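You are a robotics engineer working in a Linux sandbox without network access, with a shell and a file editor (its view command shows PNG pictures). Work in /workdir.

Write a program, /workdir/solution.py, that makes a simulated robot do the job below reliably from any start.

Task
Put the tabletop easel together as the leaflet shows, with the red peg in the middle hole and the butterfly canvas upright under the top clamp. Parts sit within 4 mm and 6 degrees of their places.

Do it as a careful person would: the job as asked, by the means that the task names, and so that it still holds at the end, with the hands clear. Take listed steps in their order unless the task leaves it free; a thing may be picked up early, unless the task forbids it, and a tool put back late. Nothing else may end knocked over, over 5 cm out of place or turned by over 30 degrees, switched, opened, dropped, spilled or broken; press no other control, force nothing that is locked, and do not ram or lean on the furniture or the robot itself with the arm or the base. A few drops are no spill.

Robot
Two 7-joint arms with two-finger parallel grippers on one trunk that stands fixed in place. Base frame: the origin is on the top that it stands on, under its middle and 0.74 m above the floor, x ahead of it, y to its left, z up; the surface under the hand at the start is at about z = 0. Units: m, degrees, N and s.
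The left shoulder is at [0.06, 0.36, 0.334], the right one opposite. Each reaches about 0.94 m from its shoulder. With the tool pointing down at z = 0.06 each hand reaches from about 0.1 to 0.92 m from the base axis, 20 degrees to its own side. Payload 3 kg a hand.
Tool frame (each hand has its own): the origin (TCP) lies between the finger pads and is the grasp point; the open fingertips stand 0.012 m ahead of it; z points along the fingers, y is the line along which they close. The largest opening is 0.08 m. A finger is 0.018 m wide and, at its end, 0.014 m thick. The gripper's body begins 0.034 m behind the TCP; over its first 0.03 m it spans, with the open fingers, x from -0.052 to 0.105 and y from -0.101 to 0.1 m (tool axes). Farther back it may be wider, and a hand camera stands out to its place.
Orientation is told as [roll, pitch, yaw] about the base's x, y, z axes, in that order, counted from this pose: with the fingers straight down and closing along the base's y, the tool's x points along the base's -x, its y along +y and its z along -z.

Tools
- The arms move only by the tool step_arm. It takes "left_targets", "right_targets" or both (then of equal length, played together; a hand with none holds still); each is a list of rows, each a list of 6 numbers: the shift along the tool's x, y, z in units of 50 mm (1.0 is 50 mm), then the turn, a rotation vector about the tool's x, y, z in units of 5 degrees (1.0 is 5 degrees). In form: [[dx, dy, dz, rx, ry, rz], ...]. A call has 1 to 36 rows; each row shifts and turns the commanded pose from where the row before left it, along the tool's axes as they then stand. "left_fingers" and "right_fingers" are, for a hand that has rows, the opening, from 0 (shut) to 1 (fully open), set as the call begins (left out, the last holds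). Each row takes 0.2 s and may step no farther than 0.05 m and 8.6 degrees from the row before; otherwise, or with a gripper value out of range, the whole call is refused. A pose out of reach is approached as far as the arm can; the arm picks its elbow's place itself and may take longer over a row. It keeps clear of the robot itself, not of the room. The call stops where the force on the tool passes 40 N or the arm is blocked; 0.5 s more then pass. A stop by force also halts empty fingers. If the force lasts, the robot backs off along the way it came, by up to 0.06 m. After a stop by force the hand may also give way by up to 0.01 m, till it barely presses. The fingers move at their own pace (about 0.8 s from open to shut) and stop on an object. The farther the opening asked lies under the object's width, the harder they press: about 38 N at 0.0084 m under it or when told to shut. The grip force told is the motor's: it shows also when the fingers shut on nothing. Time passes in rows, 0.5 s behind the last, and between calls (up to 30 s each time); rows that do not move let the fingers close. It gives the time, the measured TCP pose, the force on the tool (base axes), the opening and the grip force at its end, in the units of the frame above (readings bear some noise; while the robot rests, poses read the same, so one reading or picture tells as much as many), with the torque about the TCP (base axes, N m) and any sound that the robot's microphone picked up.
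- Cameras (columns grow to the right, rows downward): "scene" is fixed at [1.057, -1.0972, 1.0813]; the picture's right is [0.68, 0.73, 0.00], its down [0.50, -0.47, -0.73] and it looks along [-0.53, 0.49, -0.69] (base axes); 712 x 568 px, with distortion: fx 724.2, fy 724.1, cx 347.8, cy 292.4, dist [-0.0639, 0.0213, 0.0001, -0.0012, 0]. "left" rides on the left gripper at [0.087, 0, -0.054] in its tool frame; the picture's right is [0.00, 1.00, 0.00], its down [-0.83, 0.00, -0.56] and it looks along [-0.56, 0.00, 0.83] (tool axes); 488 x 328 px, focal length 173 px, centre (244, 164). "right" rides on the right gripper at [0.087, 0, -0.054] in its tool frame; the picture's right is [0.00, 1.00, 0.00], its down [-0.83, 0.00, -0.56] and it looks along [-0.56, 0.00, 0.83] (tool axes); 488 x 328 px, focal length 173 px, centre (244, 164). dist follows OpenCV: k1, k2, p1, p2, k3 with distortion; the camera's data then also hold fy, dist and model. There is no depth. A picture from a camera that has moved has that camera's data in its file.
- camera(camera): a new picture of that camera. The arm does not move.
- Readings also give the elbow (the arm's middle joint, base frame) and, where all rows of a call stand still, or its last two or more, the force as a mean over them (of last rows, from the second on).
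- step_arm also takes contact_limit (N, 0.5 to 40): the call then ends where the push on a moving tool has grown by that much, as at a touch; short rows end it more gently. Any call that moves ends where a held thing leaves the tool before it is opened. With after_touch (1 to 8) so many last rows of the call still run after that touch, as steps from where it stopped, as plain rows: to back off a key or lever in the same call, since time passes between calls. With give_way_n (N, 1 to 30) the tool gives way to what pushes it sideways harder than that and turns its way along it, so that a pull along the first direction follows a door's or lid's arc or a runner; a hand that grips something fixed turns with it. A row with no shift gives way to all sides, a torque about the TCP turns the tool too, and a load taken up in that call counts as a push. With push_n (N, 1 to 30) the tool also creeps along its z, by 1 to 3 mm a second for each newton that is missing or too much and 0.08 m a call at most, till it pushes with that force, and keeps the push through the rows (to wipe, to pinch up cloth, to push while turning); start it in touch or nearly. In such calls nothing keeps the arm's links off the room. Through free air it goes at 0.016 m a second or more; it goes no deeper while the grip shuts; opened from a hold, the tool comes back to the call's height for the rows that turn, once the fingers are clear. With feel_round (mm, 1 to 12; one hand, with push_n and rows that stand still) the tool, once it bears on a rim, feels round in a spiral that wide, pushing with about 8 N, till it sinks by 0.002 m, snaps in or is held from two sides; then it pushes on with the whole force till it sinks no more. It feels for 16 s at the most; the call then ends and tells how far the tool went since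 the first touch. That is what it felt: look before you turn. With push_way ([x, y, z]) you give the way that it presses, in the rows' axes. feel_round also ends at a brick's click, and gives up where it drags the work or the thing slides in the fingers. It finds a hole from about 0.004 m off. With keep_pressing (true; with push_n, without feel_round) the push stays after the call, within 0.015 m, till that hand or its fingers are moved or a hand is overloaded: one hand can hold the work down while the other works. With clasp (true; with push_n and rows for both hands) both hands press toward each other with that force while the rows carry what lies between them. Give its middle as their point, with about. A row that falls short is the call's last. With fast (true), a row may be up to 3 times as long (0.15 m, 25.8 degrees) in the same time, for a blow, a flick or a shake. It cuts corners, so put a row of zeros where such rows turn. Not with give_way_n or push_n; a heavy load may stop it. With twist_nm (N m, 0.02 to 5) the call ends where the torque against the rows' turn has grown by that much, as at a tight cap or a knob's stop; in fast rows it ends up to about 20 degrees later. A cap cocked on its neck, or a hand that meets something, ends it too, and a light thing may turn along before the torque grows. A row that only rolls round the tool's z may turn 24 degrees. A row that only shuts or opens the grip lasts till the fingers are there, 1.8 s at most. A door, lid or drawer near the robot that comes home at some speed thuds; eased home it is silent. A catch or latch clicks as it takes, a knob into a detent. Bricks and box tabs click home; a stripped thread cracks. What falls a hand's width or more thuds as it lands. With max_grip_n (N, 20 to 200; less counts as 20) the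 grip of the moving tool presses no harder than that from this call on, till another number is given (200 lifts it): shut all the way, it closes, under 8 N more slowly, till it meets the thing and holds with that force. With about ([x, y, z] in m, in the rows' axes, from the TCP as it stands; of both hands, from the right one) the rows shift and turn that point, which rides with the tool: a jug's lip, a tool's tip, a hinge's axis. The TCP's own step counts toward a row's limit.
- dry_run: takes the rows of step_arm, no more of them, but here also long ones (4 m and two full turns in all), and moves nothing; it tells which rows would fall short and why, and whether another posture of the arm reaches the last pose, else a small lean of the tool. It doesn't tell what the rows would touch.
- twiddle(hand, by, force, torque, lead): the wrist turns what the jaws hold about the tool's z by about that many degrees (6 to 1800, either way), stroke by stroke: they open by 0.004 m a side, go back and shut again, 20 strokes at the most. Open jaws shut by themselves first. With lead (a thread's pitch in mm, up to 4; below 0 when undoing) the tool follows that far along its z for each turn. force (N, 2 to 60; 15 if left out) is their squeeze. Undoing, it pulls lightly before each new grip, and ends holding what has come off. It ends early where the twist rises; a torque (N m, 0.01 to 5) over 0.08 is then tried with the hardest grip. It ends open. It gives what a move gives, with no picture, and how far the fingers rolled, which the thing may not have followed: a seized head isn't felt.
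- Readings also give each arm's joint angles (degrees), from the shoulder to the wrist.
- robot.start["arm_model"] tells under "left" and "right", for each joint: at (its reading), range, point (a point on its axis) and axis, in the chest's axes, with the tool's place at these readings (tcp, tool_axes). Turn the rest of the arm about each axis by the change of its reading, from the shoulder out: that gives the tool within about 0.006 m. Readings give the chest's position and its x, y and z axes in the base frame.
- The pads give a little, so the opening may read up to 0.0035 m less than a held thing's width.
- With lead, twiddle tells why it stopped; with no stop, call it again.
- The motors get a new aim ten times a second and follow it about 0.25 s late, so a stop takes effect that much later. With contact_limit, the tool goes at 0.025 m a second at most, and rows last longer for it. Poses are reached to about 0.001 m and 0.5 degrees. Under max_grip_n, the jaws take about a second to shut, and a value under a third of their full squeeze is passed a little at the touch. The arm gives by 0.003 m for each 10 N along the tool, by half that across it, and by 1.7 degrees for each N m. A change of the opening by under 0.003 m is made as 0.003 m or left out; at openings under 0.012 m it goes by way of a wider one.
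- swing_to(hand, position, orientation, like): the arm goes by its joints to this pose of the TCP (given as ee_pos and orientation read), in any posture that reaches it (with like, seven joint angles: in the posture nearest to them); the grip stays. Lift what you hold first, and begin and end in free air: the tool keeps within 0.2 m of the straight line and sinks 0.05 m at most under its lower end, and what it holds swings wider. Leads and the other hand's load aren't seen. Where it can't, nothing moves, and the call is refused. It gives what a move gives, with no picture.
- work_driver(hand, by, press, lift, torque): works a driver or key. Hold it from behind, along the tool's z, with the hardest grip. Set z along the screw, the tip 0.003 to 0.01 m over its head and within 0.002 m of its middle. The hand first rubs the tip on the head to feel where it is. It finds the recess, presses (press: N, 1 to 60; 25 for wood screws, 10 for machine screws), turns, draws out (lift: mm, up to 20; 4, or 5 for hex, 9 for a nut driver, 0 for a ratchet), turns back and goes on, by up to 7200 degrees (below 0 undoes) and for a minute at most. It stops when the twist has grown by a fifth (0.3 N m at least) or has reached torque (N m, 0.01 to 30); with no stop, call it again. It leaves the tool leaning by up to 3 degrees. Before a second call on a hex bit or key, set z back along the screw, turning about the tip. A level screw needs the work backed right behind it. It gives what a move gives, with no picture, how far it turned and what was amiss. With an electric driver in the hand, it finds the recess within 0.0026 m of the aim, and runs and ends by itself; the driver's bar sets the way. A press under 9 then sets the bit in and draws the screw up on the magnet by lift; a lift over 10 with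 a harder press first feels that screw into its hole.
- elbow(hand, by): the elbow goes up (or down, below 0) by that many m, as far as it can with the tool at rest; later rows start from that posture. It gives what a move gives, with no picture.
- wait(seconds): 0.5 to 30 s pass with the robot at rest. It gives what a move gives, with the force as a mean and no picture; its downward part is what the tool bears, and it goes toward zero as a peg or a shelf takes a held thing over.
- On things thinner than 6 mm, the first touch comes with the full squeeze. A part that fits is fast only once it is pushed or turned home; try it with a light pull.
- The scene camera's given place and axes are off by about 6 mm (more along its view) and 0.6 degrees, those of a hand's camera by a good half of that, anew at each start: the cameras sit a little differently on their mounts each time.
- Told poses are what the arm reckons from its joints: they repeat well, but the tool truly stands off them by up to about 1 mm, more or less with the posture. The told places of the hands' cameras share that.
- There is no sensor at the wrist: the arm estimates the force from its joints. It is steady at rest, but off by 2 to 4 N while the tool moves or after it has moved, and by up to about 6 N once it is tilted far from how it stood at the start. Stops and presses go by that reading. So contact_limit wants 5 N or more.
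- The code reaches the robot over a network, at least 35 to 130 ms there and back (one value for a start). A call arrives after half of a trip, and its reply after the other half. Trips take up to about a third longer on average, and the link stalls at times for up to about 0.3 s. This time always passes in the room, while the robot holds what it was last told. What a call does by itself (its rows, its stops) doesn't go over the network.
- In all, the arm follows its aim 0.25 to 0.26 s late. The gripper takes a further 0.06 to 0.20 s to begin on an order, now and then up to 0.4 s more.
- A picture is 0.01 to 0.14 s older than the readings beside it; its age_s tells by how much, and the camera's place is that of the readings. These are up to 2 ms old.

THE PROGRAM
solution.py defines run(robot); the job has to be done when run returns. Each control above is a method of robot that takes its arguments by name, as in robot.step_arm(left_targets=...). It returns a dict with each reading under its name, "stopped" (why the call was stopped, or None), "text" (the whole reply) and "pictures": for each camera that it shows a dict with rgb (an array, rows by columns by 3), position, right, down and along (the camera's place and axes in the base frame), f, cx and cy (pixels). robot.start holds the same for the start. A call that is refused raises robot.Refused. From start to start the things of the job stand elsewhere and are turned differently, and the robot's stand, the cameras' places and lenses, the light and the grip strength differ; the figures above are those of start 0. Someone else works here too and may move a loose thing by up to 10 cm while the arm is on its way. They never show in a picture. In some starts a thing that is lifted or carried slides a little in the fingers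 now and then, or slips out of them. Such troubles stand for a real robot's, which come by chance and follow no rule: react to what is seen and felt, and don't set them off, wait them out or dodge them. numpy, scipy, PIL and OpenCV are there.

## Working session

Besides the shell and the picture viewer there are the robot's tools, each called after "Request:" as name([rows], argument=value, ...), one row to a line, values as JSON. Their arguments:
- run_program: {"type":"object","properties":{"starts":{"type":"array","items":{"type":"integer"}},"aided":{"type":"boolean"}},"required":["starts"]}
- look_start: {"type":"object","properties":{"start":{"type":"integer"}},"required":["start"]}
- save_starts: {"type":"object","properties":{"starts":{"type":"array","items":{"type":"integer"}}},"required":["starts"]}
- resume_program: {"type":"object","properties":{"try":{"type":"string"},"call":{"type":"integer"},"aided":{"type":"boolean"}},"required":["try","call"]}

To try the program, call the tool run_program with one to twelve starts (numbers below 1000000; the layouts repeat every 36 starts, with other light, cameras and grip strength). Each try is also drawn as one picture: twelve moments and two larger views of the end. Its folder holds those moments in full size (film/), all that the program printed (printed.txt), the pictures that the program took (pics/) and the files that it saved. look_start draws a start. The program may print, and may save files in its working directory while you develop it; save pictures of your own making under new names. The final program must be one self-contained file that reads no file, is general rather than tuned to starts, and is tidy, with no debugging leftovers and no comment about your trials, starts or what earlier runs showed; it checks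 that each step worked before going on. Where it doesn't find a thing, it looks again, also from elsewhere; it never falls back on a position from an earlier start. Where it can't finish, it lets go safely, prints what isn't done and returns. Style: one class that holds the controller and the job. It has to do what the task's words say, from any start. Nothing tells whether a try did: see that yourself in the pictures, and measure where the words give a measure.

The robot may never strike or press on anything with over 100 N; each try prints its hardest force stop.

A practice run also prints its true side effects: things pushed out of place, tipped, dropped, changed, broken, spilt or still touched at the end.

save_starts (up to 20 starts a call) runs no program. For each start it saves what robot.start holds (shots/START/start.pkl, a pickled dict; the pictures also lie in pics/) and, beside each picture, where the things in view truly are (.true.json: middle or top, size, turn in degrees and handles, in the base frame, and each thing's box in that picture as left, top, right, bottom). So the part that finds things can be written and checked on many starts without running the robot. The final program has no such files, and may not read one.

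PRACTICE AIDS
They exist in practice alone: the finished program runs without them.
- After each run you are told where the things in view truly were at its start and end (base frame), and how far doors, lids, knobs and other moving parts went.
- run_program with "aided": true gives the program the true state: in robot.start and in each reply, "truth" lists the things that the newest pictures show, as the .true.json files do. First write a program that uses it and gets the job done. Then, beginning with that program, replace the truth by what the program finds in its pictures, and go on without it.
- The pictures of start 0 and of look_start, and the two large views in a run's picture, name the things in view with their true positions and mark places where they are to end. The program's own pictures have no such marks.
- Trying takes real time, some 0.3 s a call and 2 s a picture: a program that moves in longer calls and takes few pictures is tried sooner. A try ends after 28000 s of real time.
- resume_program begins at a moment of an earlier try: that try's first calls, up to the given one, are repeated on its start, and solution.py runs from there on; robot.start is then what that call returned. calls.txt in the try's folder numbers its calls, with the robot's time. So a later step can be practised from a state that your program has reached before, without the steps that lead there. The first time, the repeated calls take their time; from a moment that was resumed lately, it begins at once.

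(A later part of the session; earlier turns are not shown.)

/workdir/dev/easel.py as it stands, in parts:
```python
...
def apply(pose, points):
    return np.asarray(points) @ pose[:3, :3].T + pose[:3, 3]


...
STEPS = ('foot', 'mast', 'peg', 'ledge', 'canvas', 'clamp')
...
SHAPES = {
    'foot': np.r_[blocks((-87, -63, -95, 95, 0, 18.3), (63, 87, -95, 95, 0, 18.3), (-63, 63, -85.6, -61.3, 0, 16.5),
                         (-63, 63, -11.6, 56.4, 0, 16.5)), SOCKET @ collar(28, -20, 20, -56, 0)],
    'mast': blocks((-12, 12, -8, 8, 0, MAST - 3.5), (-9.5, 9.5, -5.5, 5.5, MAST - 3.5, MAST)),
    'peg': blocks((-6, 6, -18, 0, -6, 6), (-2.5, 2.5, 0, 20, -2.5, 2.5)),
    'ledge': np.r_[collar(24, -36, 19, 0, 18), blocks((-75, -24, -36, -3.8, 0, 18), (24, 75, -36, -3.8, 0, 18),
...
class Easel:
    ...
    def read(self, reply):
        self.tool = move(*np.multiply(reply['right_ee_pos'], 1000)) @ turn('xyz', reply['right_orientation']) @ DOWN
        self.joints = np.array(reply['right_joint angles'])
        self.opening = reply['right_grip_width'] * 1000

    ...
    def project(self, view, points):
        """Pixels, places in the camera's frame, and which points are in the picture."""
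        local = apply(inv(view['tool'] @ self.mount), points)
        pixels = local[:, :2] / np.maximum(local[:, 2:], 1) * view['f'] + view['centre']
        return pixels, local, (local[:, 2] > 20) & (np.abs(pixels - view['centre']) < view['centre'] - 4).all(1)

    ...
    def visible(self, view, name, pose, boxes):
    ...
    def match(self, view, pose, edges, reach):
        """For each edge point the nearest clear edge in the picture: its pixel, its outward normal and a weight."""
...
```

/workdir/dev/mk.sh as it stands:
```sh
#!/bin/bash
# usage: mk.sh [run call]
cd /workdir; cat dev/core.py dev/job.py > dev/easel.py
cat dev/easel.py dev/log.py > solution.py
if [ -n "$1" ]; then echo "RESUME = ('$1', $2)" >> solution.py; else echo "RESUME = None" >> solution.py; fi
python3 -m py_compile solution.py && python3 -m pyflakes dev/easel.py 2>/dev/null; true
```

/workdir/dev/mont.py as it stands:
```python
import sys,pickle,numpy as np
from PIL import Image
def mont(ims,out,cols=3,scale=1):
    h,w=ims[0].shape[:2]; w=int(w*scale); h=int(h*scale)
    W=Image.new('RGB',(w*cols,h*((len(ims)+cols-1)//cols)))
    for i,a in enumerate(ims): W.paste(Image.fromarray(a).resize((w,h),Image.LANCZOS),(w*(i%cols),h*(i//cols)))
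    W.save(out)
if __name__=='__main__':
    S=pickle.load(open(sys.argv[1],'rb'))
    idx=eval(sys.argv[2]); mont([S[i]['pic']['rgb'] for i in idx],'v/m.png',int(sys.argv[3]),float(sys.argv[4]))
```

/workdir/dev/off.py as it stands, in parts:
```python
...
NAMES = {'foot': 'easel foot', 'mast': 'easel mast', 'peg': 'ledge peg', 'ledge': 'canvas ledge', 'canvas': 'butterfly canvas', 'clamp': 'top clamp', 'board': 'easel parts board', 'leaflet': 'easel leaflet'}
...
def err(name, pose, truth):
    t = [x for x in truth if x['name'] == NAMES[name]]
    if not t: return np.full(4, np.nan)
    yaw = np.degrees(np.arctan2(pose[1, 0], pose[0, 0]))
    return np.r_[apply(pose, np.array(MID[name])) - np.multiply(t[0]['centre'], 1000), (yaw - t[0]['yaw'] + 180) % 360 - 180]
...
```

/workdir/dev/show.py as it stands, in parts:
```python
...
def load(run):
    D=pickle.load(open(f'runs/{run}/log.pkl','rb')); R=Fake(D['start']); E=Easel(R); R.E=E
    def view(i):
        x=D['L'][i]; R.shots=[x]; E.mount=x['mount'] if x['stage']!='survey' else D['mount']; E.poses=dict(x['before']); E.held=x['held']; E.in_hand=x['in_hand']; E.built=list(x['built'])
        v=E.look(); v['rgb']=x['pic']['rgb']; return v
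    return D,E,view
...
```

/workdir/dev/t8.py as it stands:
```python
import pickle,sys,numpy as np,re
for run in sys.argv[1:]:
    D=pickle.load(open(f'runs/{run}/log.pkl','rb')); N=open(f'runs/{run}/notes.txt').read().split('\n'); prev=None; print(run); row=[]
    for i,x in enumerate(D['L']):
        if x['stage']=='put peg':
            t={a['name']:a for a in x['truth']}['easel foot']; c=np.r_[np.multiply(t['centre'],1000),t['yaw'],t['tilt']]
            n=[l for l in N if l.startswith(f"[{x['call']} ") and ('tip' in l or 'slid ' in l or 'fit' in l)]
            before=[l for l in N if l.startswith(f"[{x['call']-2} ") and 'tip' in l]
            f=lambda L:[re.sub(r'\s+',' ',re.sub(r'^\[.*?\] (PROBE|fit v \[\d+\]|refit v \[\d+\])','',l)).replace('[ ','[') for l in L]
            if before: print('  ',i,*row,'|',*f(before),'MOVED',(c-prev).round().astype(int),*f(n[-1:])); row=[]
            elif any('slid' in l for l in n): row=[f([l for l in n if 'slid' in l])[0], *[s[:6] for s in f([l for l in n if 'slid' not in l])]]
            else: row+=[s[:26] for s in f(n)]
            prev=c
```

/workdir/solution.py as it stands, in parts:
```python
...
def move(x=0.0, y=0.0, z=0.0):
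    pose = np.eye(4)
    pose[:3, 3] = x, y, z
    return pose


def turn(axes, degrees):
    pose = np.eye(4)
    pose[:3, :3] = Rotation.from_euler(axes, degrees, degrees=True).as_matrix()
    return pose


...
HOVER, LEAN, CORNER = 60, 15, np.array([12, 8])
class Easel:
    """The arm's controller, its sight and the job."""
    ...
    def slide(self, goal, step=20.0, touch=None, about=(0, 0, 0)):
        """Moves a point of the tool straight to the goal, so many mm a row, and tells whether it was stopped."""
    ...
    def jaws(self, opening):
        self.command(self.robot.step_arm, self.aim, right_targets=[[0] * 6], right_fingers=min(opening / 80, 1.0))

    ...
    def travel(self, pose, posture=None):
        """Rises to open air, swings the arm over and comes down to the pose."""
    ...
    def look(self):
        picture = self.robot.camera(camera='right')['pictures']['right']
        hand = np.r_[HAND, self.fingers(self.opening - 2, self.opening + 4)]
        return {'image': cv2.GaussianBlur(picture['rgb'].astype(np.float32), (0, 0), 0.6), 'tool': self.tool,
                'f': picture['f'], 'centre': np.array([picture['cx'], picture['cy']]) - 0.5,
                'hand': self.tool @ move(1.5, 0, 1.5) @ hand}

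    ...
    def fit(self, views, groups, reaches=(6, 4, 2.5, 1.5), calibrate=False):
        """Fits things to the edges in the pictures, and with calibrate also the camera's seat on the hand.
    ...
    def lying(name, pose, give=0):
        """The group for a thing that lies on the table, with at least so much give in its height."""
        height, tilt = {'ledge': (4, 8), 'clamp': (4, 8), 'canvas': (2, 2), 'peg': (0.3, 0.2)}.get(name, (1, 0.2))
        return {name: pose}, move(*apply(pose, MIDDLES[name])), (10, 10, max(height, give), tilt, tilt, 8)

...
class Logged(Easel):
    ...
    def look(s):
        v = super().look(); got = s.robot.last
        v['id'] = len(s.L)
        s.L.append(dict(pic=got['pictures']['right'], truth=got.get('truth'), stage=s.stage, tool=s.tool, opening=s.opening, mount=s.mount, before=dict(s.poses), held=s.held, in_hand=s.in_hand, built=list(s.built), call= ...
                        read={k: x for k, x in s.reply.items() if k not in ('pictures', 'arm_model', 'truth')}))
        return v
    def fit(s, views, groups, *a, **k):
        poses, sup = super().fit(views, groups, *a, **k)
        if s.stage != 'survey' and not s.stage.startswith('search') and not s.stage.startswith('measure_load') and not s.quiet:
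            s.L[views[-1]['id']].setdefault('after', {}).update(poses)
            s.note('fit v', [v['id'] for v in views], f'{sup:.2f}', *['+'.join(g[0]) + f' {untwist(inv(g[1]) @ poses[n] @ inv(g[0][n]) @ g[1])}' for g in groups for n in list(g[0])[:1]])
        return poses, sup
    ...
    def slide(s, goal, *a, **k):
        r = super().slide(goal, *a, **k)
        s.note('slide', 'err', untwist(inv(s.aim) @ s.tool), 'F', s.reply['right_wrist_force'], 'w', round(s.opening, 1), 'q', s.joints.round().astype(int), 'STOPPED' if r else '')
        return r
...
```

View /workdir/runs/018_start45/film.png

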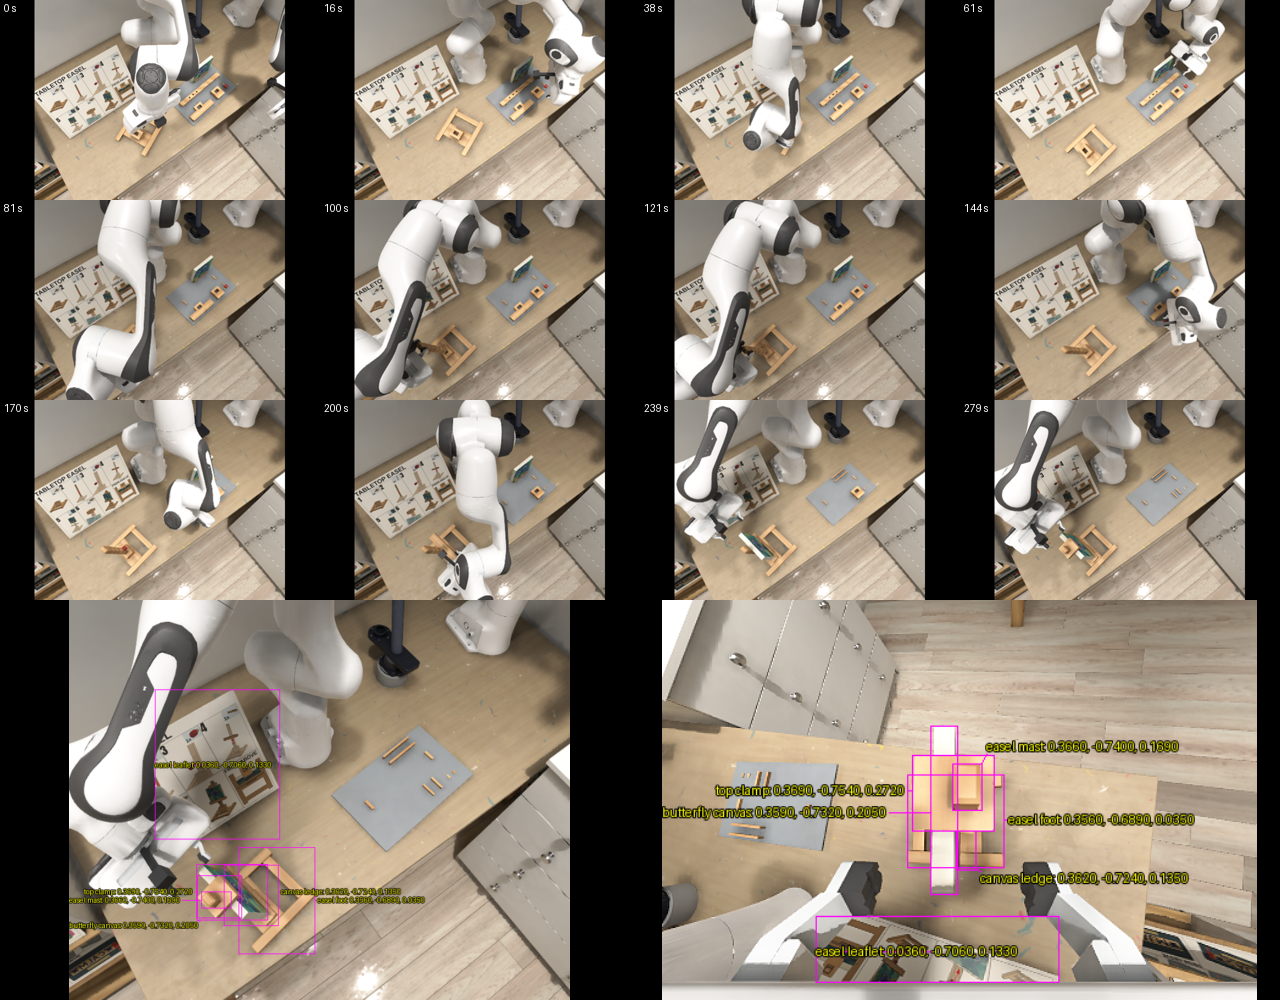

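```bash
cd /workdir && cat > dev/tr.sh <<'E'
#!/bin/bash
# brief: troubles, stops and checks
for r in "$@"; do echo "== $r"; grep -E "TROUBLE|SOUND|misplacement" runs/$r/notes.txt | sed -E 's/PROBE misplacement/mis/; s/ +/ /g' | tr '\n' ' ' | cut -c1-900; echo; done
E
chmod +x dev/tr.sh; dev/tr.sh 018_start40 018_start41 018_start44 018_start45; grep "put mast" runs/018_start45/notes.txt | cut -c1-190 | head -40
```

```text
== 018_start40
[68 check mast] mis 0.48 [97 check peg] mis 0.53 [124 check ledge] mis 0.63 [137 take canvas] TROUBLE the canvas slipped out of the fingers [157 take canvas] TROUBLE the canvas slipped out of the fingers [183 find canvas] TROUBLE the canvas is not to be found 

== 018_start41
[62 put mast] TROUBLE the mast did not go into its place [77 check mast] mis 0.75 [102 put peg] TROUBLE the peg did not go into its place [116 check peg] mis 0.64 [142 check ledge] mis 0.75 [166 check canvas] mis 1.46 [190 check clamp] mis 0.28 

== 018_start44
[22 take foot] TROUBLE the foot is not where it was [79 check mast] mis 1.23 [108 check peg] mis 1.02 [132 check ledge] mis 0.42 [155 check canvas] mis 2.02 [180 put clamp] TROUBLE the clamp did not go into its place [192 put clamp] TROUBLE the clamp did not go into its place [204 put clamp] TROUBLE the clamp did not go into its place [216 check clamp] mis 0.82 

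== 018_start45
[65 put mast] TROUBLE the mast did not go into its place [79 check mast] mis 0.77 [108 check peg] mis 0.47 [133 check ledge] mis 0.35 [155 check canvas] mis 2.05 [182 check clamp] mis 0.15 

[49 put mast] BEGIN
[50 put mast] slide err [ 0.5 -0.2  0.1 -0.1 -0.1 -0.1] F [1.5, -1.7, 0.0] w 23.5 q [ 47  16  17 134 -29  81 -13] 
[56 put mast] fit v [14] 0.57 foot [-2.7 -0.7 -0.1 -0.   0.   0.1]
[56 put mast] refit v [14] 0.58 foot [-2.1 -0.8 -0.2 -0.   0.   0.1]
[57 put mast] slide err [ 0.1 -0.3 -0.1 -0.1 -0.   0.2] F [1.4, -0.4, -1.2] w 23.5 q [ -39   14   -8   97    9  106 -144] 
[58 put mast] STOP row 12 : the force on the tool changed by as much as [0.6, 1.0, 0.0] w 23.5 43.4 at [ 422. -692.  335.] t 84.3
[58 put mast] slide err [-0.1 -0.2  0.3 -0.2 -0.   0.2] F [0.6, 1.0, 0.0] w 23.5 q [ -39   14   -8   98    9  105 -144] STOPPED
[58 put mast] PROBE depth 3.1
[59 put mast] slide err [-0.3  0.1  0.1 -0.2  0.2  0.2] F [0.1, -0.8, -0.1] w 23.5 q [ -38   13   -8   99    9  104 -143] 
[60 put mast] slide err [-0.2  0.6  0.5 -0.  -0.  -0.2] F [0.7, -0.4, -0.7] w 23.5 q [ -51   25  -11   86   19  118 -162] 
[61 put mast] slide err [-0.3  0.   0.4 -0.  -0.1 -0.2] F [0.2, -0.6, -1.9] w 23.5 q [ -51   25  -11   87   19  116 -163] 
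[62 put mast] STOP row 6 : the force on the tool changed by as much as  [0.2, 1.5, -3.0] w 23.5 43.0 at [ 368. -764.  309.] t 94.1
[62 put mast] slide err [-0.3  0.6  0.3  0.1  0.1 -0.3] F [0.2, 1.5, -3.0] w 23.5 q [ -51   25  -11   89   19  114 -164] STOPPED
[62 put mast] PROBE lower 6 [-1.1 -0.3 10. ] True
[63 put mast] STOP row 2 : the force on the tool changed by as much as  [0.1, 0.2, -1.6] w 23.5 42.6 at [ 368. -764.  309.] t 95.3
[63 put mast] slide err [-0.2  0.6  0.2  0.1  0.1 -0.3] F [0.1, 0.2, -1.6] w 23.5 q [ -51   25  -11   89   19  114 -164] STOPPED
[63 put mast] PROBE lower 6 [-1.1 -0.1  9.8] True
[64 put mast] STOP row 1 : the force on the tool changed by as much as  [1.0, 0.1, -2.2] w 23.5 42.8 at [ 368. -764.  308.] t 96.4
[64 put mast] slide err [-0.2  0.4  0.2  0.1  0.1 -0.3] F [1.0, 0.1, -2.2] w 23.5 q [ -51   25  -11   89   19  114 -164] STOPPED
[64 put mast] PROBE lower 6 [-1.2 -0.2  9.5] True
[65 put mast] slide err [-0.3  0.6  0.2 -0.1  0.  -0. ] F [1.5, 0.1, -2.7] w 23.5 q [ -52   25  -11   82   20  121 -162] 
[65 put mast] TROUBLE the mast did not go into its place
[66 put mast] BEGIN
[67 put mast] slide err [-0.   0.3  0.7 -0.1  0.  -0. ] F [1.8, -0.2, -2.5] w 23.5 q [ -52   25  -11   80   20  122 -161] 
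[69 put mast] fit v [16] 0.58 foot [-2.2  1.1 -0.  -0.  -0.   0.6]
[69 put mast] refit v [16] 0.62 foot [-3.2  0.8 -0.  -0.   0.   0. ]
[70 put mast] slide err [-0.   0.1 -0.1 -0.1  0.2  0.1] F [1.2, -0.9, 0.1] w 23.5 q [ -39   15   -8   96    9  107 -144] 
[71 put mast] STOP row 12 : the force on the tool changed by as much as [1.2, -0.2, 0.5] w 23.5 42.9 at [ 424. -694.  335.] t 108.1
[71 put mast] slide err [ 0.1 -0.3  0.3 -0.2  0.2  0.1] F [1.2, -0.2, 0.5] w 23.5 q [ -39   15   -8   97    9  105 -144] STOPPED
[71 put mast] PROBE depth 2.5
[72 put mast] slide err [ 0.1  0.1 -0.5 -0.2  0.3  0.1] F [0.7, -1.7, -1.5] w 23.5 q [ -38   14   -8   97    9  105 -144] 
[73 put mast] slide err [ 0.2  0.3  0.7  0.1 -0.  -0.1] F [1.5, -1.8, -1.7] w 23.5 q [ -51   26  -11   84   20  119 -162] 
[74 put mast] slide err [ 0.1 -0.4  0.6  0.1 -0.1 -0. ] F [1.7, 0.2, -0.4] w 23.5 q [ -51   26  -11   85   20  118 -162] 
[75 put mast] slide err [ 0.4  0.2  1.   0.2 -0.1 -0.1] F [0.9, 0.9, -1.2] w 23.5 q [ -51   27  -11   88   20  115 -163] 
[75 put mast] PROBE lower 6 [-1.2 -1.4  4.5] False
[76 put mast] STOP row 6 : the force on the tool changed by as much as  [0.4, -0.9, 0.3] w 23.5 42.7 at [ 369. -765.  300.] t 119.3
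[76 put mast] slide err [-0.3  0.1  0.3  0.   0.1 -0.1] F [0.4, -0.9, 0.3] w 23.5 q [ -51   26  -11   89   19  114 -164] STOPPED
[76 put mast] PROBE lower -6 [-0.6 -0.1  1. ] True
[78 put mast] slide err [-0.2  0.4 -0.1  0.   0.1 -0.1] F [1.1, 0.8, -2.4] w 37.7 q [ -54   35  -10   69   20  125 -162] 
```

```bash
cd /workdir && grep -h " rel " runs/018_start4[145]/notes.txt | sed -E 's/ +/ /g' | tr '\n' ' '; echo; grep "put clamp" runs/018_start44/notes.txt | grep -v "slide err" | sed -E 's/ +/ /g; s/the force on the tool changed by as much as//' | cut -c1-130 | head -34;  grep "take canvas" runs/018_start40/notes.txt | grep -v " fit " | sed -E 's/ +/ /g' | cut -c1-170; python3 - <<'E'
import pickle
D=pickle.load(open('runs/018_start44/log.pkl','rb')); print([(i,x['stage']) for i,x in enumerate(D['L'])][-14:])
D=pickle.load(open('runs/018_start40/log.pkl','rb')); print([(i,x['stage']) for i,x in enumerate(D['L'])][-22:])
E
```

```text
[37 check foot] rel None [77 check mast] rel [ 0.5 0.9 3. 0.5 -0.2 -0.1] [116 check peg] rel [ -1.2 -2.2 -0.2 0.3 -54.9 -0.7] [142 check ledge] rel [ 2.3 -0.7 1.9 0.6 -0.3 0.2] [166 check canvas] rel [ 3.5 1.1 -3.7 -0.7 0.5 1.1] [190 check clamp] rel [ 0.5 0.4 -0.8 0.3 0. 0.8] [50 check foot] rel None [79 check mast] rel [ 0.6 -5.2 -0. -0.1 -0. -0.4] [108 check peg] rel [ 0.4 -4. -0.7 1.5 -55.1 -0.4] [132 check ledge] rel [-0.9 1.7 0.5 1.9 0.6 1.6] [155 check canvas] rel [ 7.1 1. 4.3 -1.3 -0.6 2.6] [216 check clamp] rel [ 0.8 -0. 3.1 -0.1 -0.2 0.9] [37 check foot] rel None [79 check mast] rel [ 0.2 0.6 0.3 -0.9 0.3 -0.8] [108 check peg] rel [ -0.7 -1.7 -0.2 0.3 -55.4 -0.4] [133 check ledge] rel [-0.8 -0.5 -0.6 1. -0.9 0.1] [155 check canvas] rel [ 8. 1.3 1.8 -1.1 -0.4 0.1] [182 check clamp] rel [ 0.1 0.1 0.6 0.1 0.7 -0.4] 
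[168 put clamp] BEGIN
[173 put clamp] fit v [41] 0.56 foot+mast+peg+ledge+canvas [ 0.4 -0.6 0. -0. -0. 0.2]
[173 put clamp] refit v [41] 0.57 foot+mast+peg+ledge+canvas [ 0.6 -0.6 0.1 -0. -0. 0.3]
[173 put clamp] fit v [41] 0.56 mast+peg+ledge+canvas [-0.1 -0.3 -0.1 -0.1 -0. -0.1]
[175 put clamp] PROBE lower 37.50000000000006 [-0.7 -0.3 37.9] False
[176 put clamp] PROBE lower 5 [ 0.1 -0.2 5.3] False
[177 put clamp] STOP row 4 :  [0.1, 2.0, 0.4] w 54.4 33.9 at [ 282. -761. 287.] t 261.5
[177 put clamp] PROBE lower -2.5 [-0.2 -0.2 4.7] True
[178 put clamp] STOP row 4 :  [-0.4, 1.8, 0.9] w 54.4 34.0 at [ 282. -760. 287.] t 262.8
[178 put clamp] PROBE lower -2.5 [-0.1 -0.5 4.3] True
[179 put clamp] STOP row 4 :  [0.1, 2.0, 0.8] w 54.4 34.1 at [ 282. -761. 287.] t 264.1
[179 put clamp] PROBE lower -2.5 [-0. -0.5 4.2] True
[180 put clamp] TROUBLE the clamp did not go into its place
[181 put clamp] BEGIN
[185 put clamp] fit v [43] 0.65 foot+mast+peg+ledge+canvas [-0. 0.5 -0.2 0. -0. -0.4]
[185 put clamp] refit v [43] 0.65 foot+mast+peg+ledge+canvas [ 0.2 0.5 -0.1 0. -0.1 -0.4]
[185 put clamp] fit v [43] 0.68 mast+peg+ledge+canvas [-0.1 0.1 -0.6 0. -0.1 -0.1]
[187 put clamp] PROBE lower 37.50000000000006 [-0.4 -0.2 37.6] False
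[188 put clamp] PROBE lower 5 [ 0.7 -0.1 5.7] False
[189 put clamp] STOP row 4 :  [0.9, 1.5, 1.3] w 54.4 33.5 at [ 281. -761. 287.] t 279.4
[189 put clamp] PROBE lower -2.5 [ 0.5 -0.5 5.1] True
[190 put clamp] STOP row 4 :  [1.0, 1.5, 1.9] w 54.4 34.1 at [ 281. -761. 287.] t 280.7
[190 put clamp] PROBE lower -2.5 [ 0.5 -0.4 5.2] True
[191 put clamp] STOP row 4 :  [0.6, 1.3, 1.8] w 54.4 33.5 at [ 281. -761. 287.] t 282.0
[191 put clamp] PROBE lower -2.5 [ 0.6 -0.4 5.1] True
[192 put clamp] TROUBLE the clamp did not go into its place
[193 put clamp] BEGIN
[197 put clamp] fit v [45] 0.66 foot+mast+peg+ledge+canvas [ 0.4 -0. -0.1 0. -0. -0. ]
[197 put clamp] refit v [45] 0.66 foot+mast+peg+ledge+canvas [ 0.5 -0.1 -0.1 0. -0. -0. ]
[197 put clamp] fit v [45] 0.67 mast+peg+ledge+canvas [ 0.1 -0. -0.3 -0. -0. 0. ]
[199 put clamp] PROBE lower 37.50000000000006 [-0.1 -0.3 38.1] False
[200 put clamp] PROBE lower 5 [-0.2 -0.2 5.7] False
[201 put clamp] STOP row 4 :  [-0.7, 1.7, 2.3] w 54.4 33.7 at [ 282. -761. 287.] t 297.4
[201 put clamp] PROBE lower -2.5 [-0.2 -0.4 5.3] True
[124 take canvas] BEGIN
[124 take canvas] grip [ 54. 0. 122. -0. -138. -0.] 17 39 [ 50. 4. 21. 137. -16. 79. -13.]
[132 take canvas] slide err [-0.1 -0.4 0.2 0.1 -0. 0.1] F [1.3, 0.5, 1.2] w 38.8 q [ 51 8 19 138 -17 74 -11] 
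[134 take canvas] slide err [ 0.2 -0.2 0.2 0. -0.2 0.1] F [1.0, 1.9, 1.4] w 38.8 q [ 51 11 18 139 -19 71 -10] 
[137 take canvas] STOP row 6 : the held thing left the tool; the commanded [1.6, 0.2, -0.2] w 0.0 17.0 at [222. -50. 172.] t 193.7
[137 take canvas] TROUBLE the canvas slipped out of the fingers
[146 take canvas] BEGIN
[146 take canvas] grip [ 54. 0. 122. -0. -138. -0.] 17 39 [ 55. 5. 17. 136. -16. 80. -12.]
[152 take canvas] slide err [ 0.2 -0.2 -0. -0.2 -0.1 0.1] F [1.4, 1.1, -1.1] w 39.0 q [ 47 10 24 136 -19 76 -9] 
[154 take canvas] slide err [-0.3 0.4 -0.2 0.1 0.2 0. ] F [3.0, 0.6, 1.5] w 39.0 q [ 47 13 24 136 -21 73 -7] 
[157 take canvas] STOP row 7 : the held thing left the tool; the commanded [1.4, -0.1, -1.7] w 0.0 17.0 at [220. -40. 188.] t 217.3
[157 take canvas] TROUBLE the canvas slipped out of the fingers
[(35, 'take canvas'), (36, 'put canvas'), (37, 'check canvas'), (38, 'take clamp'), (39, 'take clamp'), (40, 'take clamp'), (41, 'put clamp'), (42, 'start'), (43, 'put clamp'), (44, 'start'), (45, 'put clamp'), (46, 'start'), (47, 'put clamp'), (48, 'check clamp')]
[(26, 'take ledge'), (27, 'put ledge'), (28, 'check ledge'), (29, 'take canvas'), (30, 'take canvas'), (31, 'take canvas'), (32, 'start'), (33, 'find canvas'), (34, 'find canvas'), (35, 'take canvas'), (36, 'take canvas'), (37, 'take canvas'), (38, 'start'), (39, 'find canvas'), (40, 'find canvas'), (41, 'find canvas'), (42, 'find canvas'), (43, 'find canvas'), (44, 'find canvas'), (45, 'find canvas'), (46, 'find canvas'), (47, 'start')]
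```

```bash
cd /workdir && cat > dev/t12.py <<'E'
from show import *
for run in sys.argv[2:]:
    D=pickle.load(open(f'runs/{run}/log.pkl','rb')); n=sys.argv[1]
    for i,x in enumerate(D['L']):
        t=[a for a in x['truth'] or [] if a['name']==NAMES[n]]
        if x['stage'].endswith(n) and t and n in x.get('after',{}):
            T=x['after'][n]; e=err(n,T,x['truth']); print(run[-2:],i,x['stage'],'est-true in part frame',T[:3,:3].T@e[:3],round(e[3],1),t[0]['size'],t[0]['tilt'],round(np.degrees(np.arccos(T[2,2])),1))
E
python3 dev/t12.py canvas 018_start45 018_start44; python3 dev/show.py 018_start45 "[i for i,x in enumerate(D['L']) if x['stage'].endswith('canvas')][1:]" 2 1.45
```

```text
45 31 take canvas est-true in part frame [-0.8 -0.7  0.1] -0.2 [0.13, 0.017, 0.13] 0 0.4
45 32 take canvas est-true in part frame [ 0.  -0.3  0.8] 0.0 [0.13, 0.017, 0.13] 0 0.6
45 33 take canvas est-true in part frame [-0.1 -0.6  0.5] 0.0 [0.13, 0.017, 0.13] 0 0.5
45 34 put canvas est-true in part frame [-2.8 -1.  -3.1] -0.1 [0.13, 0.017, 0.13] 12 11.5
45 35 check canvas est-true in part frame [ 2.5 -0.7  3.1] 0.4 [0.13, 0.017, 0.13] 13 12.7
44 33 take canvas est-true in part frame [ 0.1  0.2 -0.2] 0.1 [0.13, 0.017, 0.13] 0 0.7
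44 34 take canvas est-true in part frame [ 0.1  0.2 -0. ] 0.2 [0.13, 0.017, 0.13] 0 0.6
44 35 take canvas est-true in part frame [-0.5 -0.3 -0.4] 0.2 [0.13, 0.017, 0.13] 0 0.5
44 36 put canvas est-true in part frame [-2.2  0.  -3.5] -0.0 [0.13, 0.017, 0.13] 12 12.3
44 37 check canvas est-true in part frame [0.6 1.  0.6] 0.3 [0.13, 0.017, 0.13] 14 12.9
```

View /workdir/v/m.png

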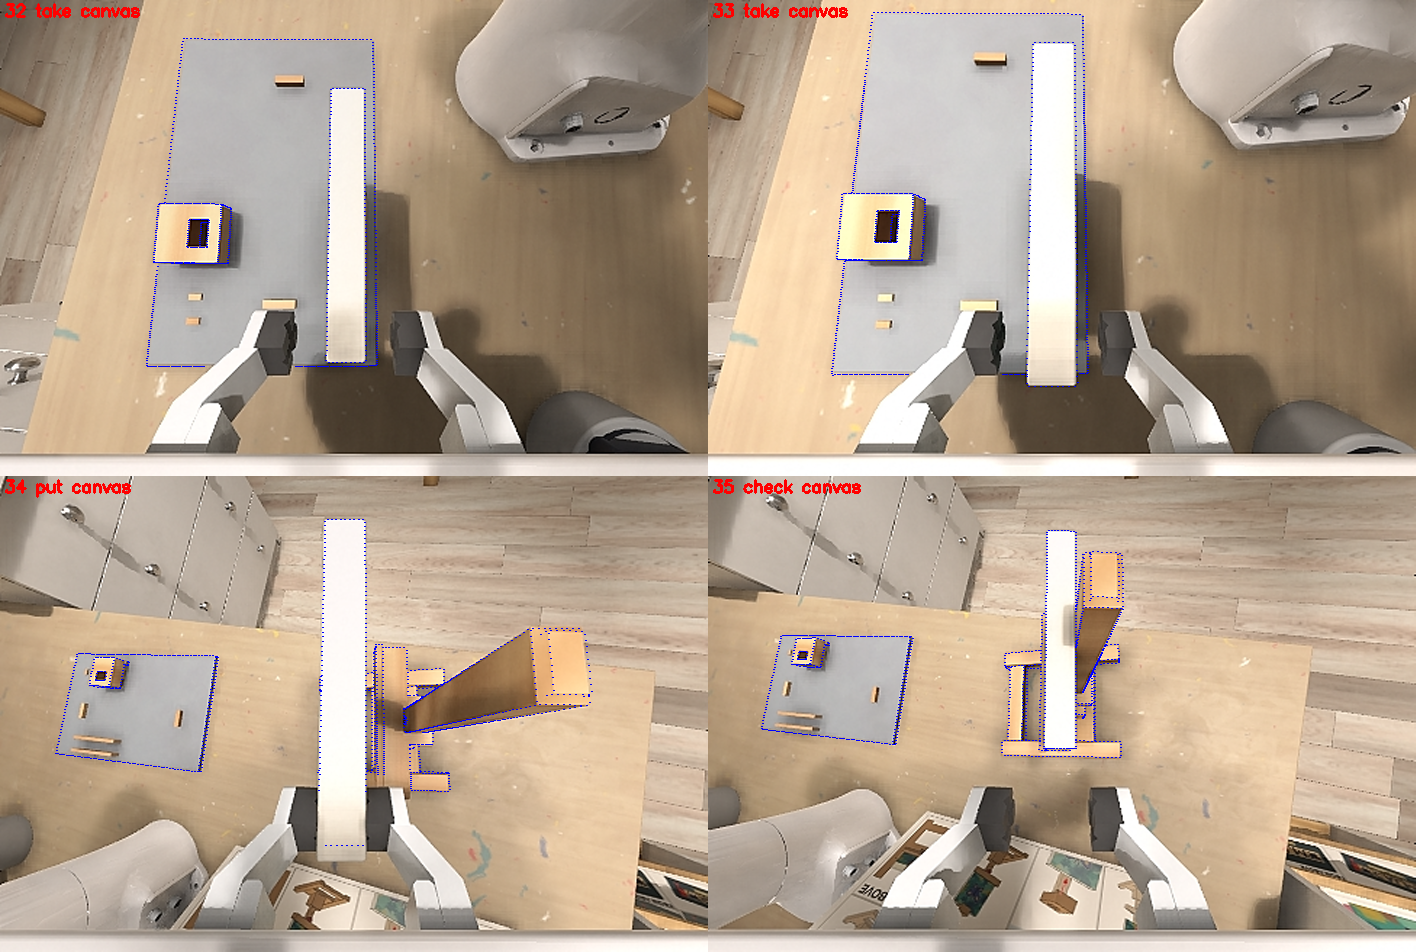

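```bash
cd /workdir && cat > dev/t13.py <<'E'
import pickle,sys,glob
for run in sys.argv[1:]:
    D=pickle.load(open(f'runs/{run}/log.pkl','rb')); o={}
    for x in D['L']:
        if x['held'] and x['held'] not in o: o[x['held']]=(round(x['opening'],1),x['read']['right_finger_force'])
    N=open(f'runs/{run}/notes.txt').read()
    print(run,*[f'{k} {v[0]}mm {v[1]}N' for k,v in o.items()],'| slips',N.count('slipped'))
E
python3 dev/t13.py 009_start37 012_start38 012_start39 018_start40 018_start41 015_start42 015_start43 018_start44 018_start45; grep -h "load \|slid " runs/018_start4[45]/notes.txt | sed -E 's/ +/ /g; s/measure_load\] PROBE//' | paste - - ; sed -n '130,140p;152,158p' runs/018_start40/calls.txt | cut -c1-200
```

```text
009_start37 foot 55.8mm 38.3N mast 23.7mm 38.0N peg 16.2mm 37.8N | slips 1
012_start38 foot 39.9mm 30.0N mast 23.7mm 29.6N peg 16.3mm 30.4N ledge 31.9mm 29.8N canvas 16.6mm 29.8N clamp 54.3mm 29.6N | slips 1
012_start39 foot 56.1mm 33.0N mast 23.8mm 32.9N peg 16.3mm 32.7N ledge 31.7mm 32.9N canvas 16.7mm 33.0N clamp 51.5mm 32.2N | slips 0
018_start40 foot 39.8mm 21.9N mast 23.8mm 21.8N peg 16.4mm 21.7N ledge 31.8mm 22.6N | slips 2
018_start41 foot 56.1mm 31.2N mast 23.8mm 31.1N peg 16.7mm 30.9N ledge 32.0mm 31.0N canvas 16.7mm 30.7N clamp 51.3mm 30.5N | slips 0
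015_start42 foot 56.0mm 20.8N mast 23.8mm 21.3N peg 16.3mm 20.8N | slips 0
015_start43 foot 55.9mm 24.8N mast 23.7mm 24.7N peg 16.3mm 24.3N | slips 0
018_start44 foot 40.0mm 34.3N mast 23.7mm 34.1N peg 16.3mm 33.4N ledge 31.7mm 33.7N canvas 16.6mm 34.3N clamp 54.4mm 33.7N | slips 0
018_start45 foot 55.8mm 43.0N mast 23.5mm 43.1N peg 16.0mm 42.6N ledge 31.6mm 42.6N canvas 16.7mm 42.9N clamp 54.4mm 42.9N | slips 0
[45  load 0.49 0.57	[45  slid [-1.3 -0. 0.3 -0. -0.2 -0.3]
[69  load 0.75 0.77	[69  slid [-0.2 -0.1 0.2 -0.1 0. 0. ]
[98  load 0.54 0.70	[98  slid [-0. -0. -0.2 0. 0.2 -0. ]
[124  load 0.76 0.77	[124  slid [ 0. -0.4 0. 0.1 -0.2 -0. ]
[150  load 0.54 0.80	[150  slid [ 0.8 -0.1 4.1 0. -0.4 -0.1]
[173  load 0.74 0.76	[173  slid [ 0.2 -0.1 0.1 -0.3 -0.2 0.1]
[185  load 0.75 0.75	[185  slid [ 0. -0. 0. -0.1 -0. -0. ]
[197  load 0.76 0.76	[197  slid [ 0. -0. -0. -0. -0. 0.]
[209  load 0.77 0.77	[209  slid [-0. -0. 0. 0. 0. 0.1]
[32  load 0.59 0.59	[32  slid [ 0.2 -0.7 -0.7 -0.3 -0.3 0.1]
[56  load 0.75 0.76	[56  slid [-0.3 -0.7 0.2 -0.1 0.1 0.1]
[69  load 0.75 0.77	[69  slid [ 0.1 -0.1 -0.1 0. 0.9 -0. ]
[98  load 0.45 0.54	[98  slid [ 0.1 -0.6 0.1 0. 0.1 0. ]
[125  load 0.80 0.80	[125  slid [-0. -1.1 -0.1 -0.1 -0. -0.2]
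[150  load 0.66 0.80	[150  slid [-0.6 -0.9 6. -0.2 0.4 -0. ]
[175  load 0.68 0.73	[175  slid [ 0.3 -0.6 0.1 -0.6 -0.7 0.1]
130 186.5 s swing_to
131 186.5 s camera
132 188.9 s step_arm
133 188.9 s camera
134 190.9 s step_arm
135 191.0 s camera
136 192.2 s step_arm
137 193.7 s step_arm
138 193.7 s camera
139 194.7 s step_arm
140 196.0 s step_arm
152 212.0 s step_arm
153 212.0 s camera
154 213.8 s step_arm
155 213.8 s camera
156 215.0 s step_arm
157 217.3 s step_arm
158 217.3 s camera
```

```bash
cd /workdir && python3 dev/show.py 018_start40 "[31,32,37,38]" 2 1.2; python3 - <<'E'
import pickle
D=pickle.load(open('/workdir/runs/018_start40/log.pkl','rb'))
for i in (31,32,37,38):
    print(i,[(a['centre'],a['yaw'],a['tilt']) for a in D['L'][i]['truth'] if 'butter' in a['name']])
E
```

```text
31 [([0.224, -0.104, 0.071], 93.0, 0)]
32 [([0.224, -0.093, 0.071], 93.0, 0)]
37 [([0.224, -0.093, 0.071], 93.0, 0)]
38 [([0.158, -0.021, 0.021], 88.0, 99)]
```

View /workdir/v/m.png

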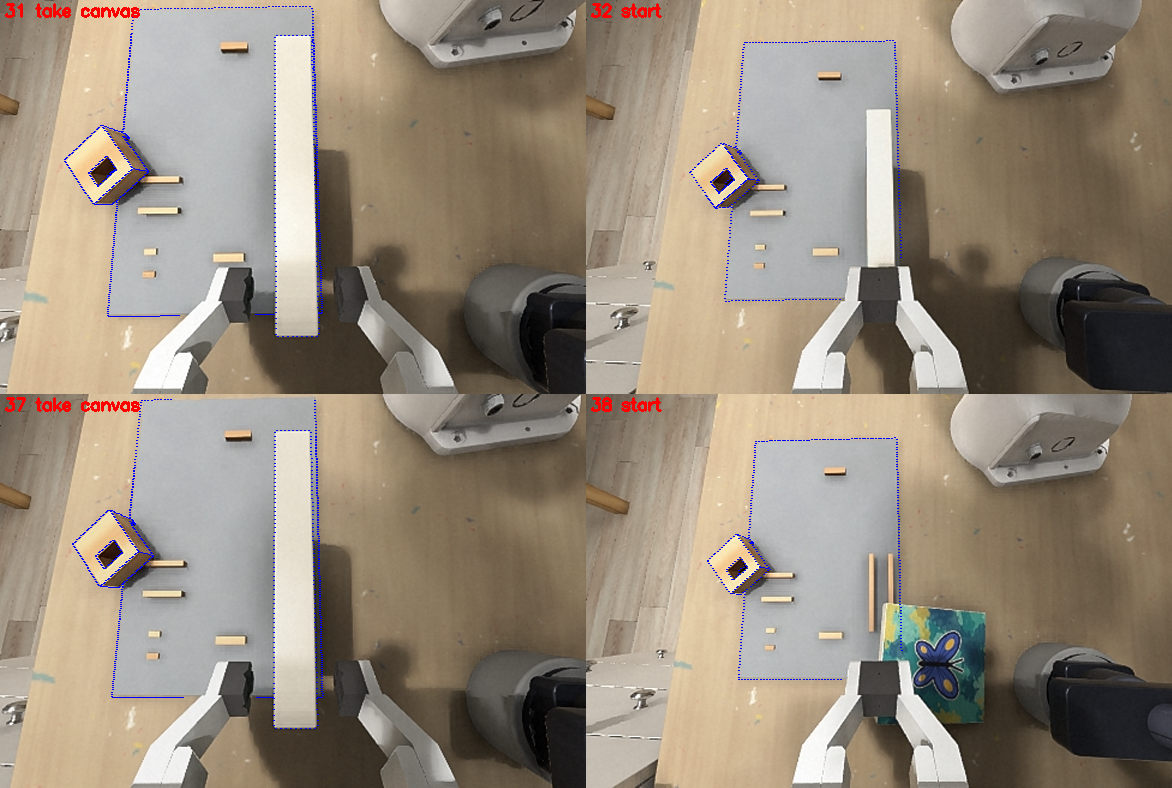

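```bash
cd /workdir && cat > dev/x2.py <<'E'

def _build(s):
    s.setbacks = 0
    def tr(): 
        s.look(); return [(np.multiply(a['centre'],1000).round().astype(int).tolist(),a['tilt']) for a in s.L[-1]['truth'] if 'butter' in a['name']]
    base = Easel.grips
    home = s.poses['canvas']
    for x, z in ((54, 122), (44, 122), (33, 122), (33, 117)):
        g = move(x, 0, z); g[:3, :3] = np.c_[-X, np.cross(-Z, -X), -Z]; g = g @ turn('y', 42)
        s.jaws(39)
        if x == 54: s.travel(move(z=HOVER) @ home @ g)
        s.slide(home @ g, 4); out = [tr()]
        s.jaws(0)
        for k in range(2):
            s.slide(move(z=6) @ s.aim, 10); out.append(tr())
        s.robot.wait(seconds=3); out.append(tr())
        print(x, z, s.opening, out)
        s.slide(move(z=-12) @ s.aim, 3)
        s.jaws(39)
        s.slide(move(z=20) @ s.aim, 10)
        s.poses.update(s.fit([s.look()], [s.lying('canvas', home)])[0]); home = s.poses['canvas']
Logged.build = _build
E
dev/mk.sh 018_start40 124 && cat dev/x2.py >> solution.py
```

```text
(no output)
```

Request:
resume_program(try="018_start40", call=124, aided=true)

```text
start 40: the program ran to its end; ended at 240 s after 61 calls; force stops 0; side effects: none; picture: runs/019_start40/film.png
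truly, at the start (base frame, m): easel foot middle [0.279, -0.574, 0.035], turned 27.0 degrees; easel mast middle [0.292, -0.161, 0.021], turned -177.0 degrees; ledge peg middle [0.355, -0.038, 0.015], turned 93.0 degrees; canvas ledge middle [0.415, -0.31, 0.019], turned -49.0 degrees; butterfly canvas middle [0.224, -0.104, 0.071], turned 93.0 degrees; top clamp middle [0.41, -0.131, 0.017], turned 42.0 degrees; easel parts board middle [0.307, -0.16, 0.01], turned 93.0 degrees
truly, at the end (base frame, m): easel foot middle [0.348, -0.691, 0.035], turned -170.0 degrees; easel mast middle [0.357, -0.742, 0.169], turned -170.0 degrees; canvas ledge middle [0.354, -0.726, 0.135], turned -170.0 degrees; butterfly canvas middle [0.225, -0.103, 0.071], turned 93.0 degrees; top clamp middle [0.41, -0.131, 0.017], turned 42.0 degrees; easel parts board middle [0.307, -0.16, 0.01], turned 93.0 degrees
54 122 16.8 [[([224, -104, 71], 0)], [([224, -104, 76], 0)], [([224, -104, 83], 0)], [([224, -104, 83], 0)]]
44 122 16.8 [[([224, -104, 71], 0)], [([225, -104, 78], 0)], [([225, -103, 83], 0)], [([225, -103, 83], 0)]]
33 122 16.8 [[([225, -103, 71], 0)], [([225, -103, 77], 0)], [([225, -103, 83], 0)], [([225, -103, 83], 0)]]
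33 117 16.8 [[([225, -103, 71], 0)], [([225, -104, 77], 1)], [([225, -104, 83], 1)], [([225, -104, 83], 0)]]
built 4 cpu 1
```

```bash
cd /workdir && grep "put mast\|put peg" runs/018_start41/notes.txt | grep -v "slide err" | sed -E 's/ +/ /g; s/the force on the tool changed by as much as//' | cut -c1-110 | head -32; python3 dev/t8.py 018_start41 | cut -c1-200; cat > dev/t14.py <<'E'
from show import *
import collections
R=collections.defaultdict(list)
for run in sys.argv[1:]:
    D,E,view=load(run)
    for i,x in enumerate(D['L']):
        if x['stage'].startswith('take') and 'after' in x:
            n=x['stage'][5:]; v=view(i); T=x['after'][n]
            boxes=np.concatenate([p@SHAPES[k] for k,p in {**x['before'],n:T}.items() if k!='board'])
            e=E.visible(v,n,T,boxes); f,a,w=E.match(v,T,e,2); p,l,_=E.project(v,apply(T,e[:,0])); er=((f-p)*a).sum(1)
            R[n,run[-2:]].append((np.average(er,weights=w+1e-9),np.average(er*l[:,2]/v['f'],weights=w+1e-9)))
for n in STEPS: print(n,*[f'{k[1]}:{np.mean(v,0).round(2)}' for k,v in R.items() if k[0]==n])
E
sed -i 's/^from show import \*/from show import *\nnp.set_printoptions(precision=2)/' dev/t14.py; python3 dev/t14.py 018_start40 018_start41 018_start44 018_start45
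```

```text
[49 put mast] BEGIN
[56 put mast] fit v [14] 0.66 foot [ 0.4 -1.7 0. 0. -0. -0.3]
[58 put mast] STOP row 8 :  [1.4, 0.1, 2.3] w 23.8 31.3 at [ 360. -701. 335.] t 81.7
[58 put mast] PROBE depth -0.8
[61 put mast] STOP row 3 :  [1.2, -0.1, 2.3] w 23.8 31.0 at [ 309. -775. 336.] t 88.4
[62 put mast] TROUBLE the mast did not go into its place
[63 put mast] BEGIN
[66 put mast] fit v [16] 0.67 foot [-0.4 -0.1 0. 0. -0. 0.1]
[66 put mast] refit v [16] 0.67 foot [-0. -0.5 0. 0. -0. -0.5]
[68 put mast] STOP row 8 :  [0.5, 0.6, 1.1] w 23.8 30.9 at [ 360. -702. 334.] t 97.2
[68 put mast] PROBE depth -1.0
[72 put mast] STOP row 5 :  [0.0, 0.5, 0.9] w 23.8 30.9 at [ 304. -774. 311.] t 106.2
[72 put mast] PROBE lower 6 [-1.6 -1.4 18.8] True
[73 put mast] PROBE lower 6 [-1.8 -1.4 7.4] False
[74 put mast] STOP row 5 :  [1.1, -0.1, 3.3] w 23.8 30.9 at [ 304. -771. 297.] t 109.0
[74 put mast] PROBE lower -6 [-1.4 -1.3 4.3] True
[89 put peg] BEGIN
[96 put peg] fit v [21] 0.64 foot+mast [ 1.4 2.8 0.6 0. -0.1 0.3]
[96 put peg] fit v [21] 0.86 mast [ 0.1 -0.3 -1.4 -0.3 0.1 -0.9]
[98 put peg] fit v [22] 0.60 mast [-0.5 -0. -0.1 -0. -0. 0. ]
[101 put peg] fit v [23] 0.35 foot+mast [ 2.1 0.5 2.4 -0.5 -0.1 0.8]
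[101 put peg] PROBE tip [ 0.3 5.6 -3.2] 0.35
[102 put peg] TROUBLE the peg did not go into its place
[103 put peg] BEGIN
[106 put peg] fit v [25] 0.37 foot+mast [-0.4 1.8 1.4 -0.1 -0.1 0.9]
[106 put peg] refit v [25] 0.66 foot+mast [1.1 9.2 0.6 0.1 0.1 1.1]
[106 put peg] fit v [25] 0.85 mast [ 0.1 -0.2 -0.2 -0.4 0.1 0.1]
[108 put peg] fit v [26] 0.64 mast [-0.2 -0. 0.2 -0. -0. 0. ]
[111 put peg] fit v [27] 0.60 foot+mast [-0.1 -1. 0.4 0.1 -0. -0.2]
[111 put peg] PROBE tip [0.2 8.1 0.2] 0.60
[113 put peg] fit v [28] 0.60 foot+mast [ 0. -1.3 0.6 0.4 -0.1 -0.2]
[113 put peg] PROBE tip [ 0. 18.9 0.4] 0.60
018_start41
   28  slid [0. 0. -0.1 -0. 0.1 -0. ]  0.37   0.66   0.85   0.64 mast [-0.2 -0. 0.2 -  0.60 foot+mast [-0.1 -1.   tip [0.2 8.1 0.2] 0.60 |  tip [0.2 8.1 0.2] 0.60 MOVED [0 0 0 0 0]  tip [0. 18.9 0.4] 
foot 40:[-0.28 -0.27] 41:[-0.2 -0.2] 44:[-0.31 -0.31] 45:[-0.18 -0.17]
mast 40:[-0.45 -0.34] 41:[-0.44 -0.33] 44:[-0.24 -0.17] 45:[-0.38 -0.31]
peg 40:[0.11 0.09] 41:[0.22 0.16] 44:[0.11 0.1 ] 45:[0.12 0.09]
ledge 40:[-0.19 -0.14] 41:[-0.24 -0.17] 44:[-0.14 -0.11] 45:[-0.23 -0.18]
canvas 40:[-0.44 -0.28] 41:[-0.51 -0.32] 44:[-0.36 -0.22] 45:[-0.44 -0.29]
clamp 41:[-0.18 -0.12] 44:[-0.07 -0.04] 45:[-0.17 -0.12]
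```

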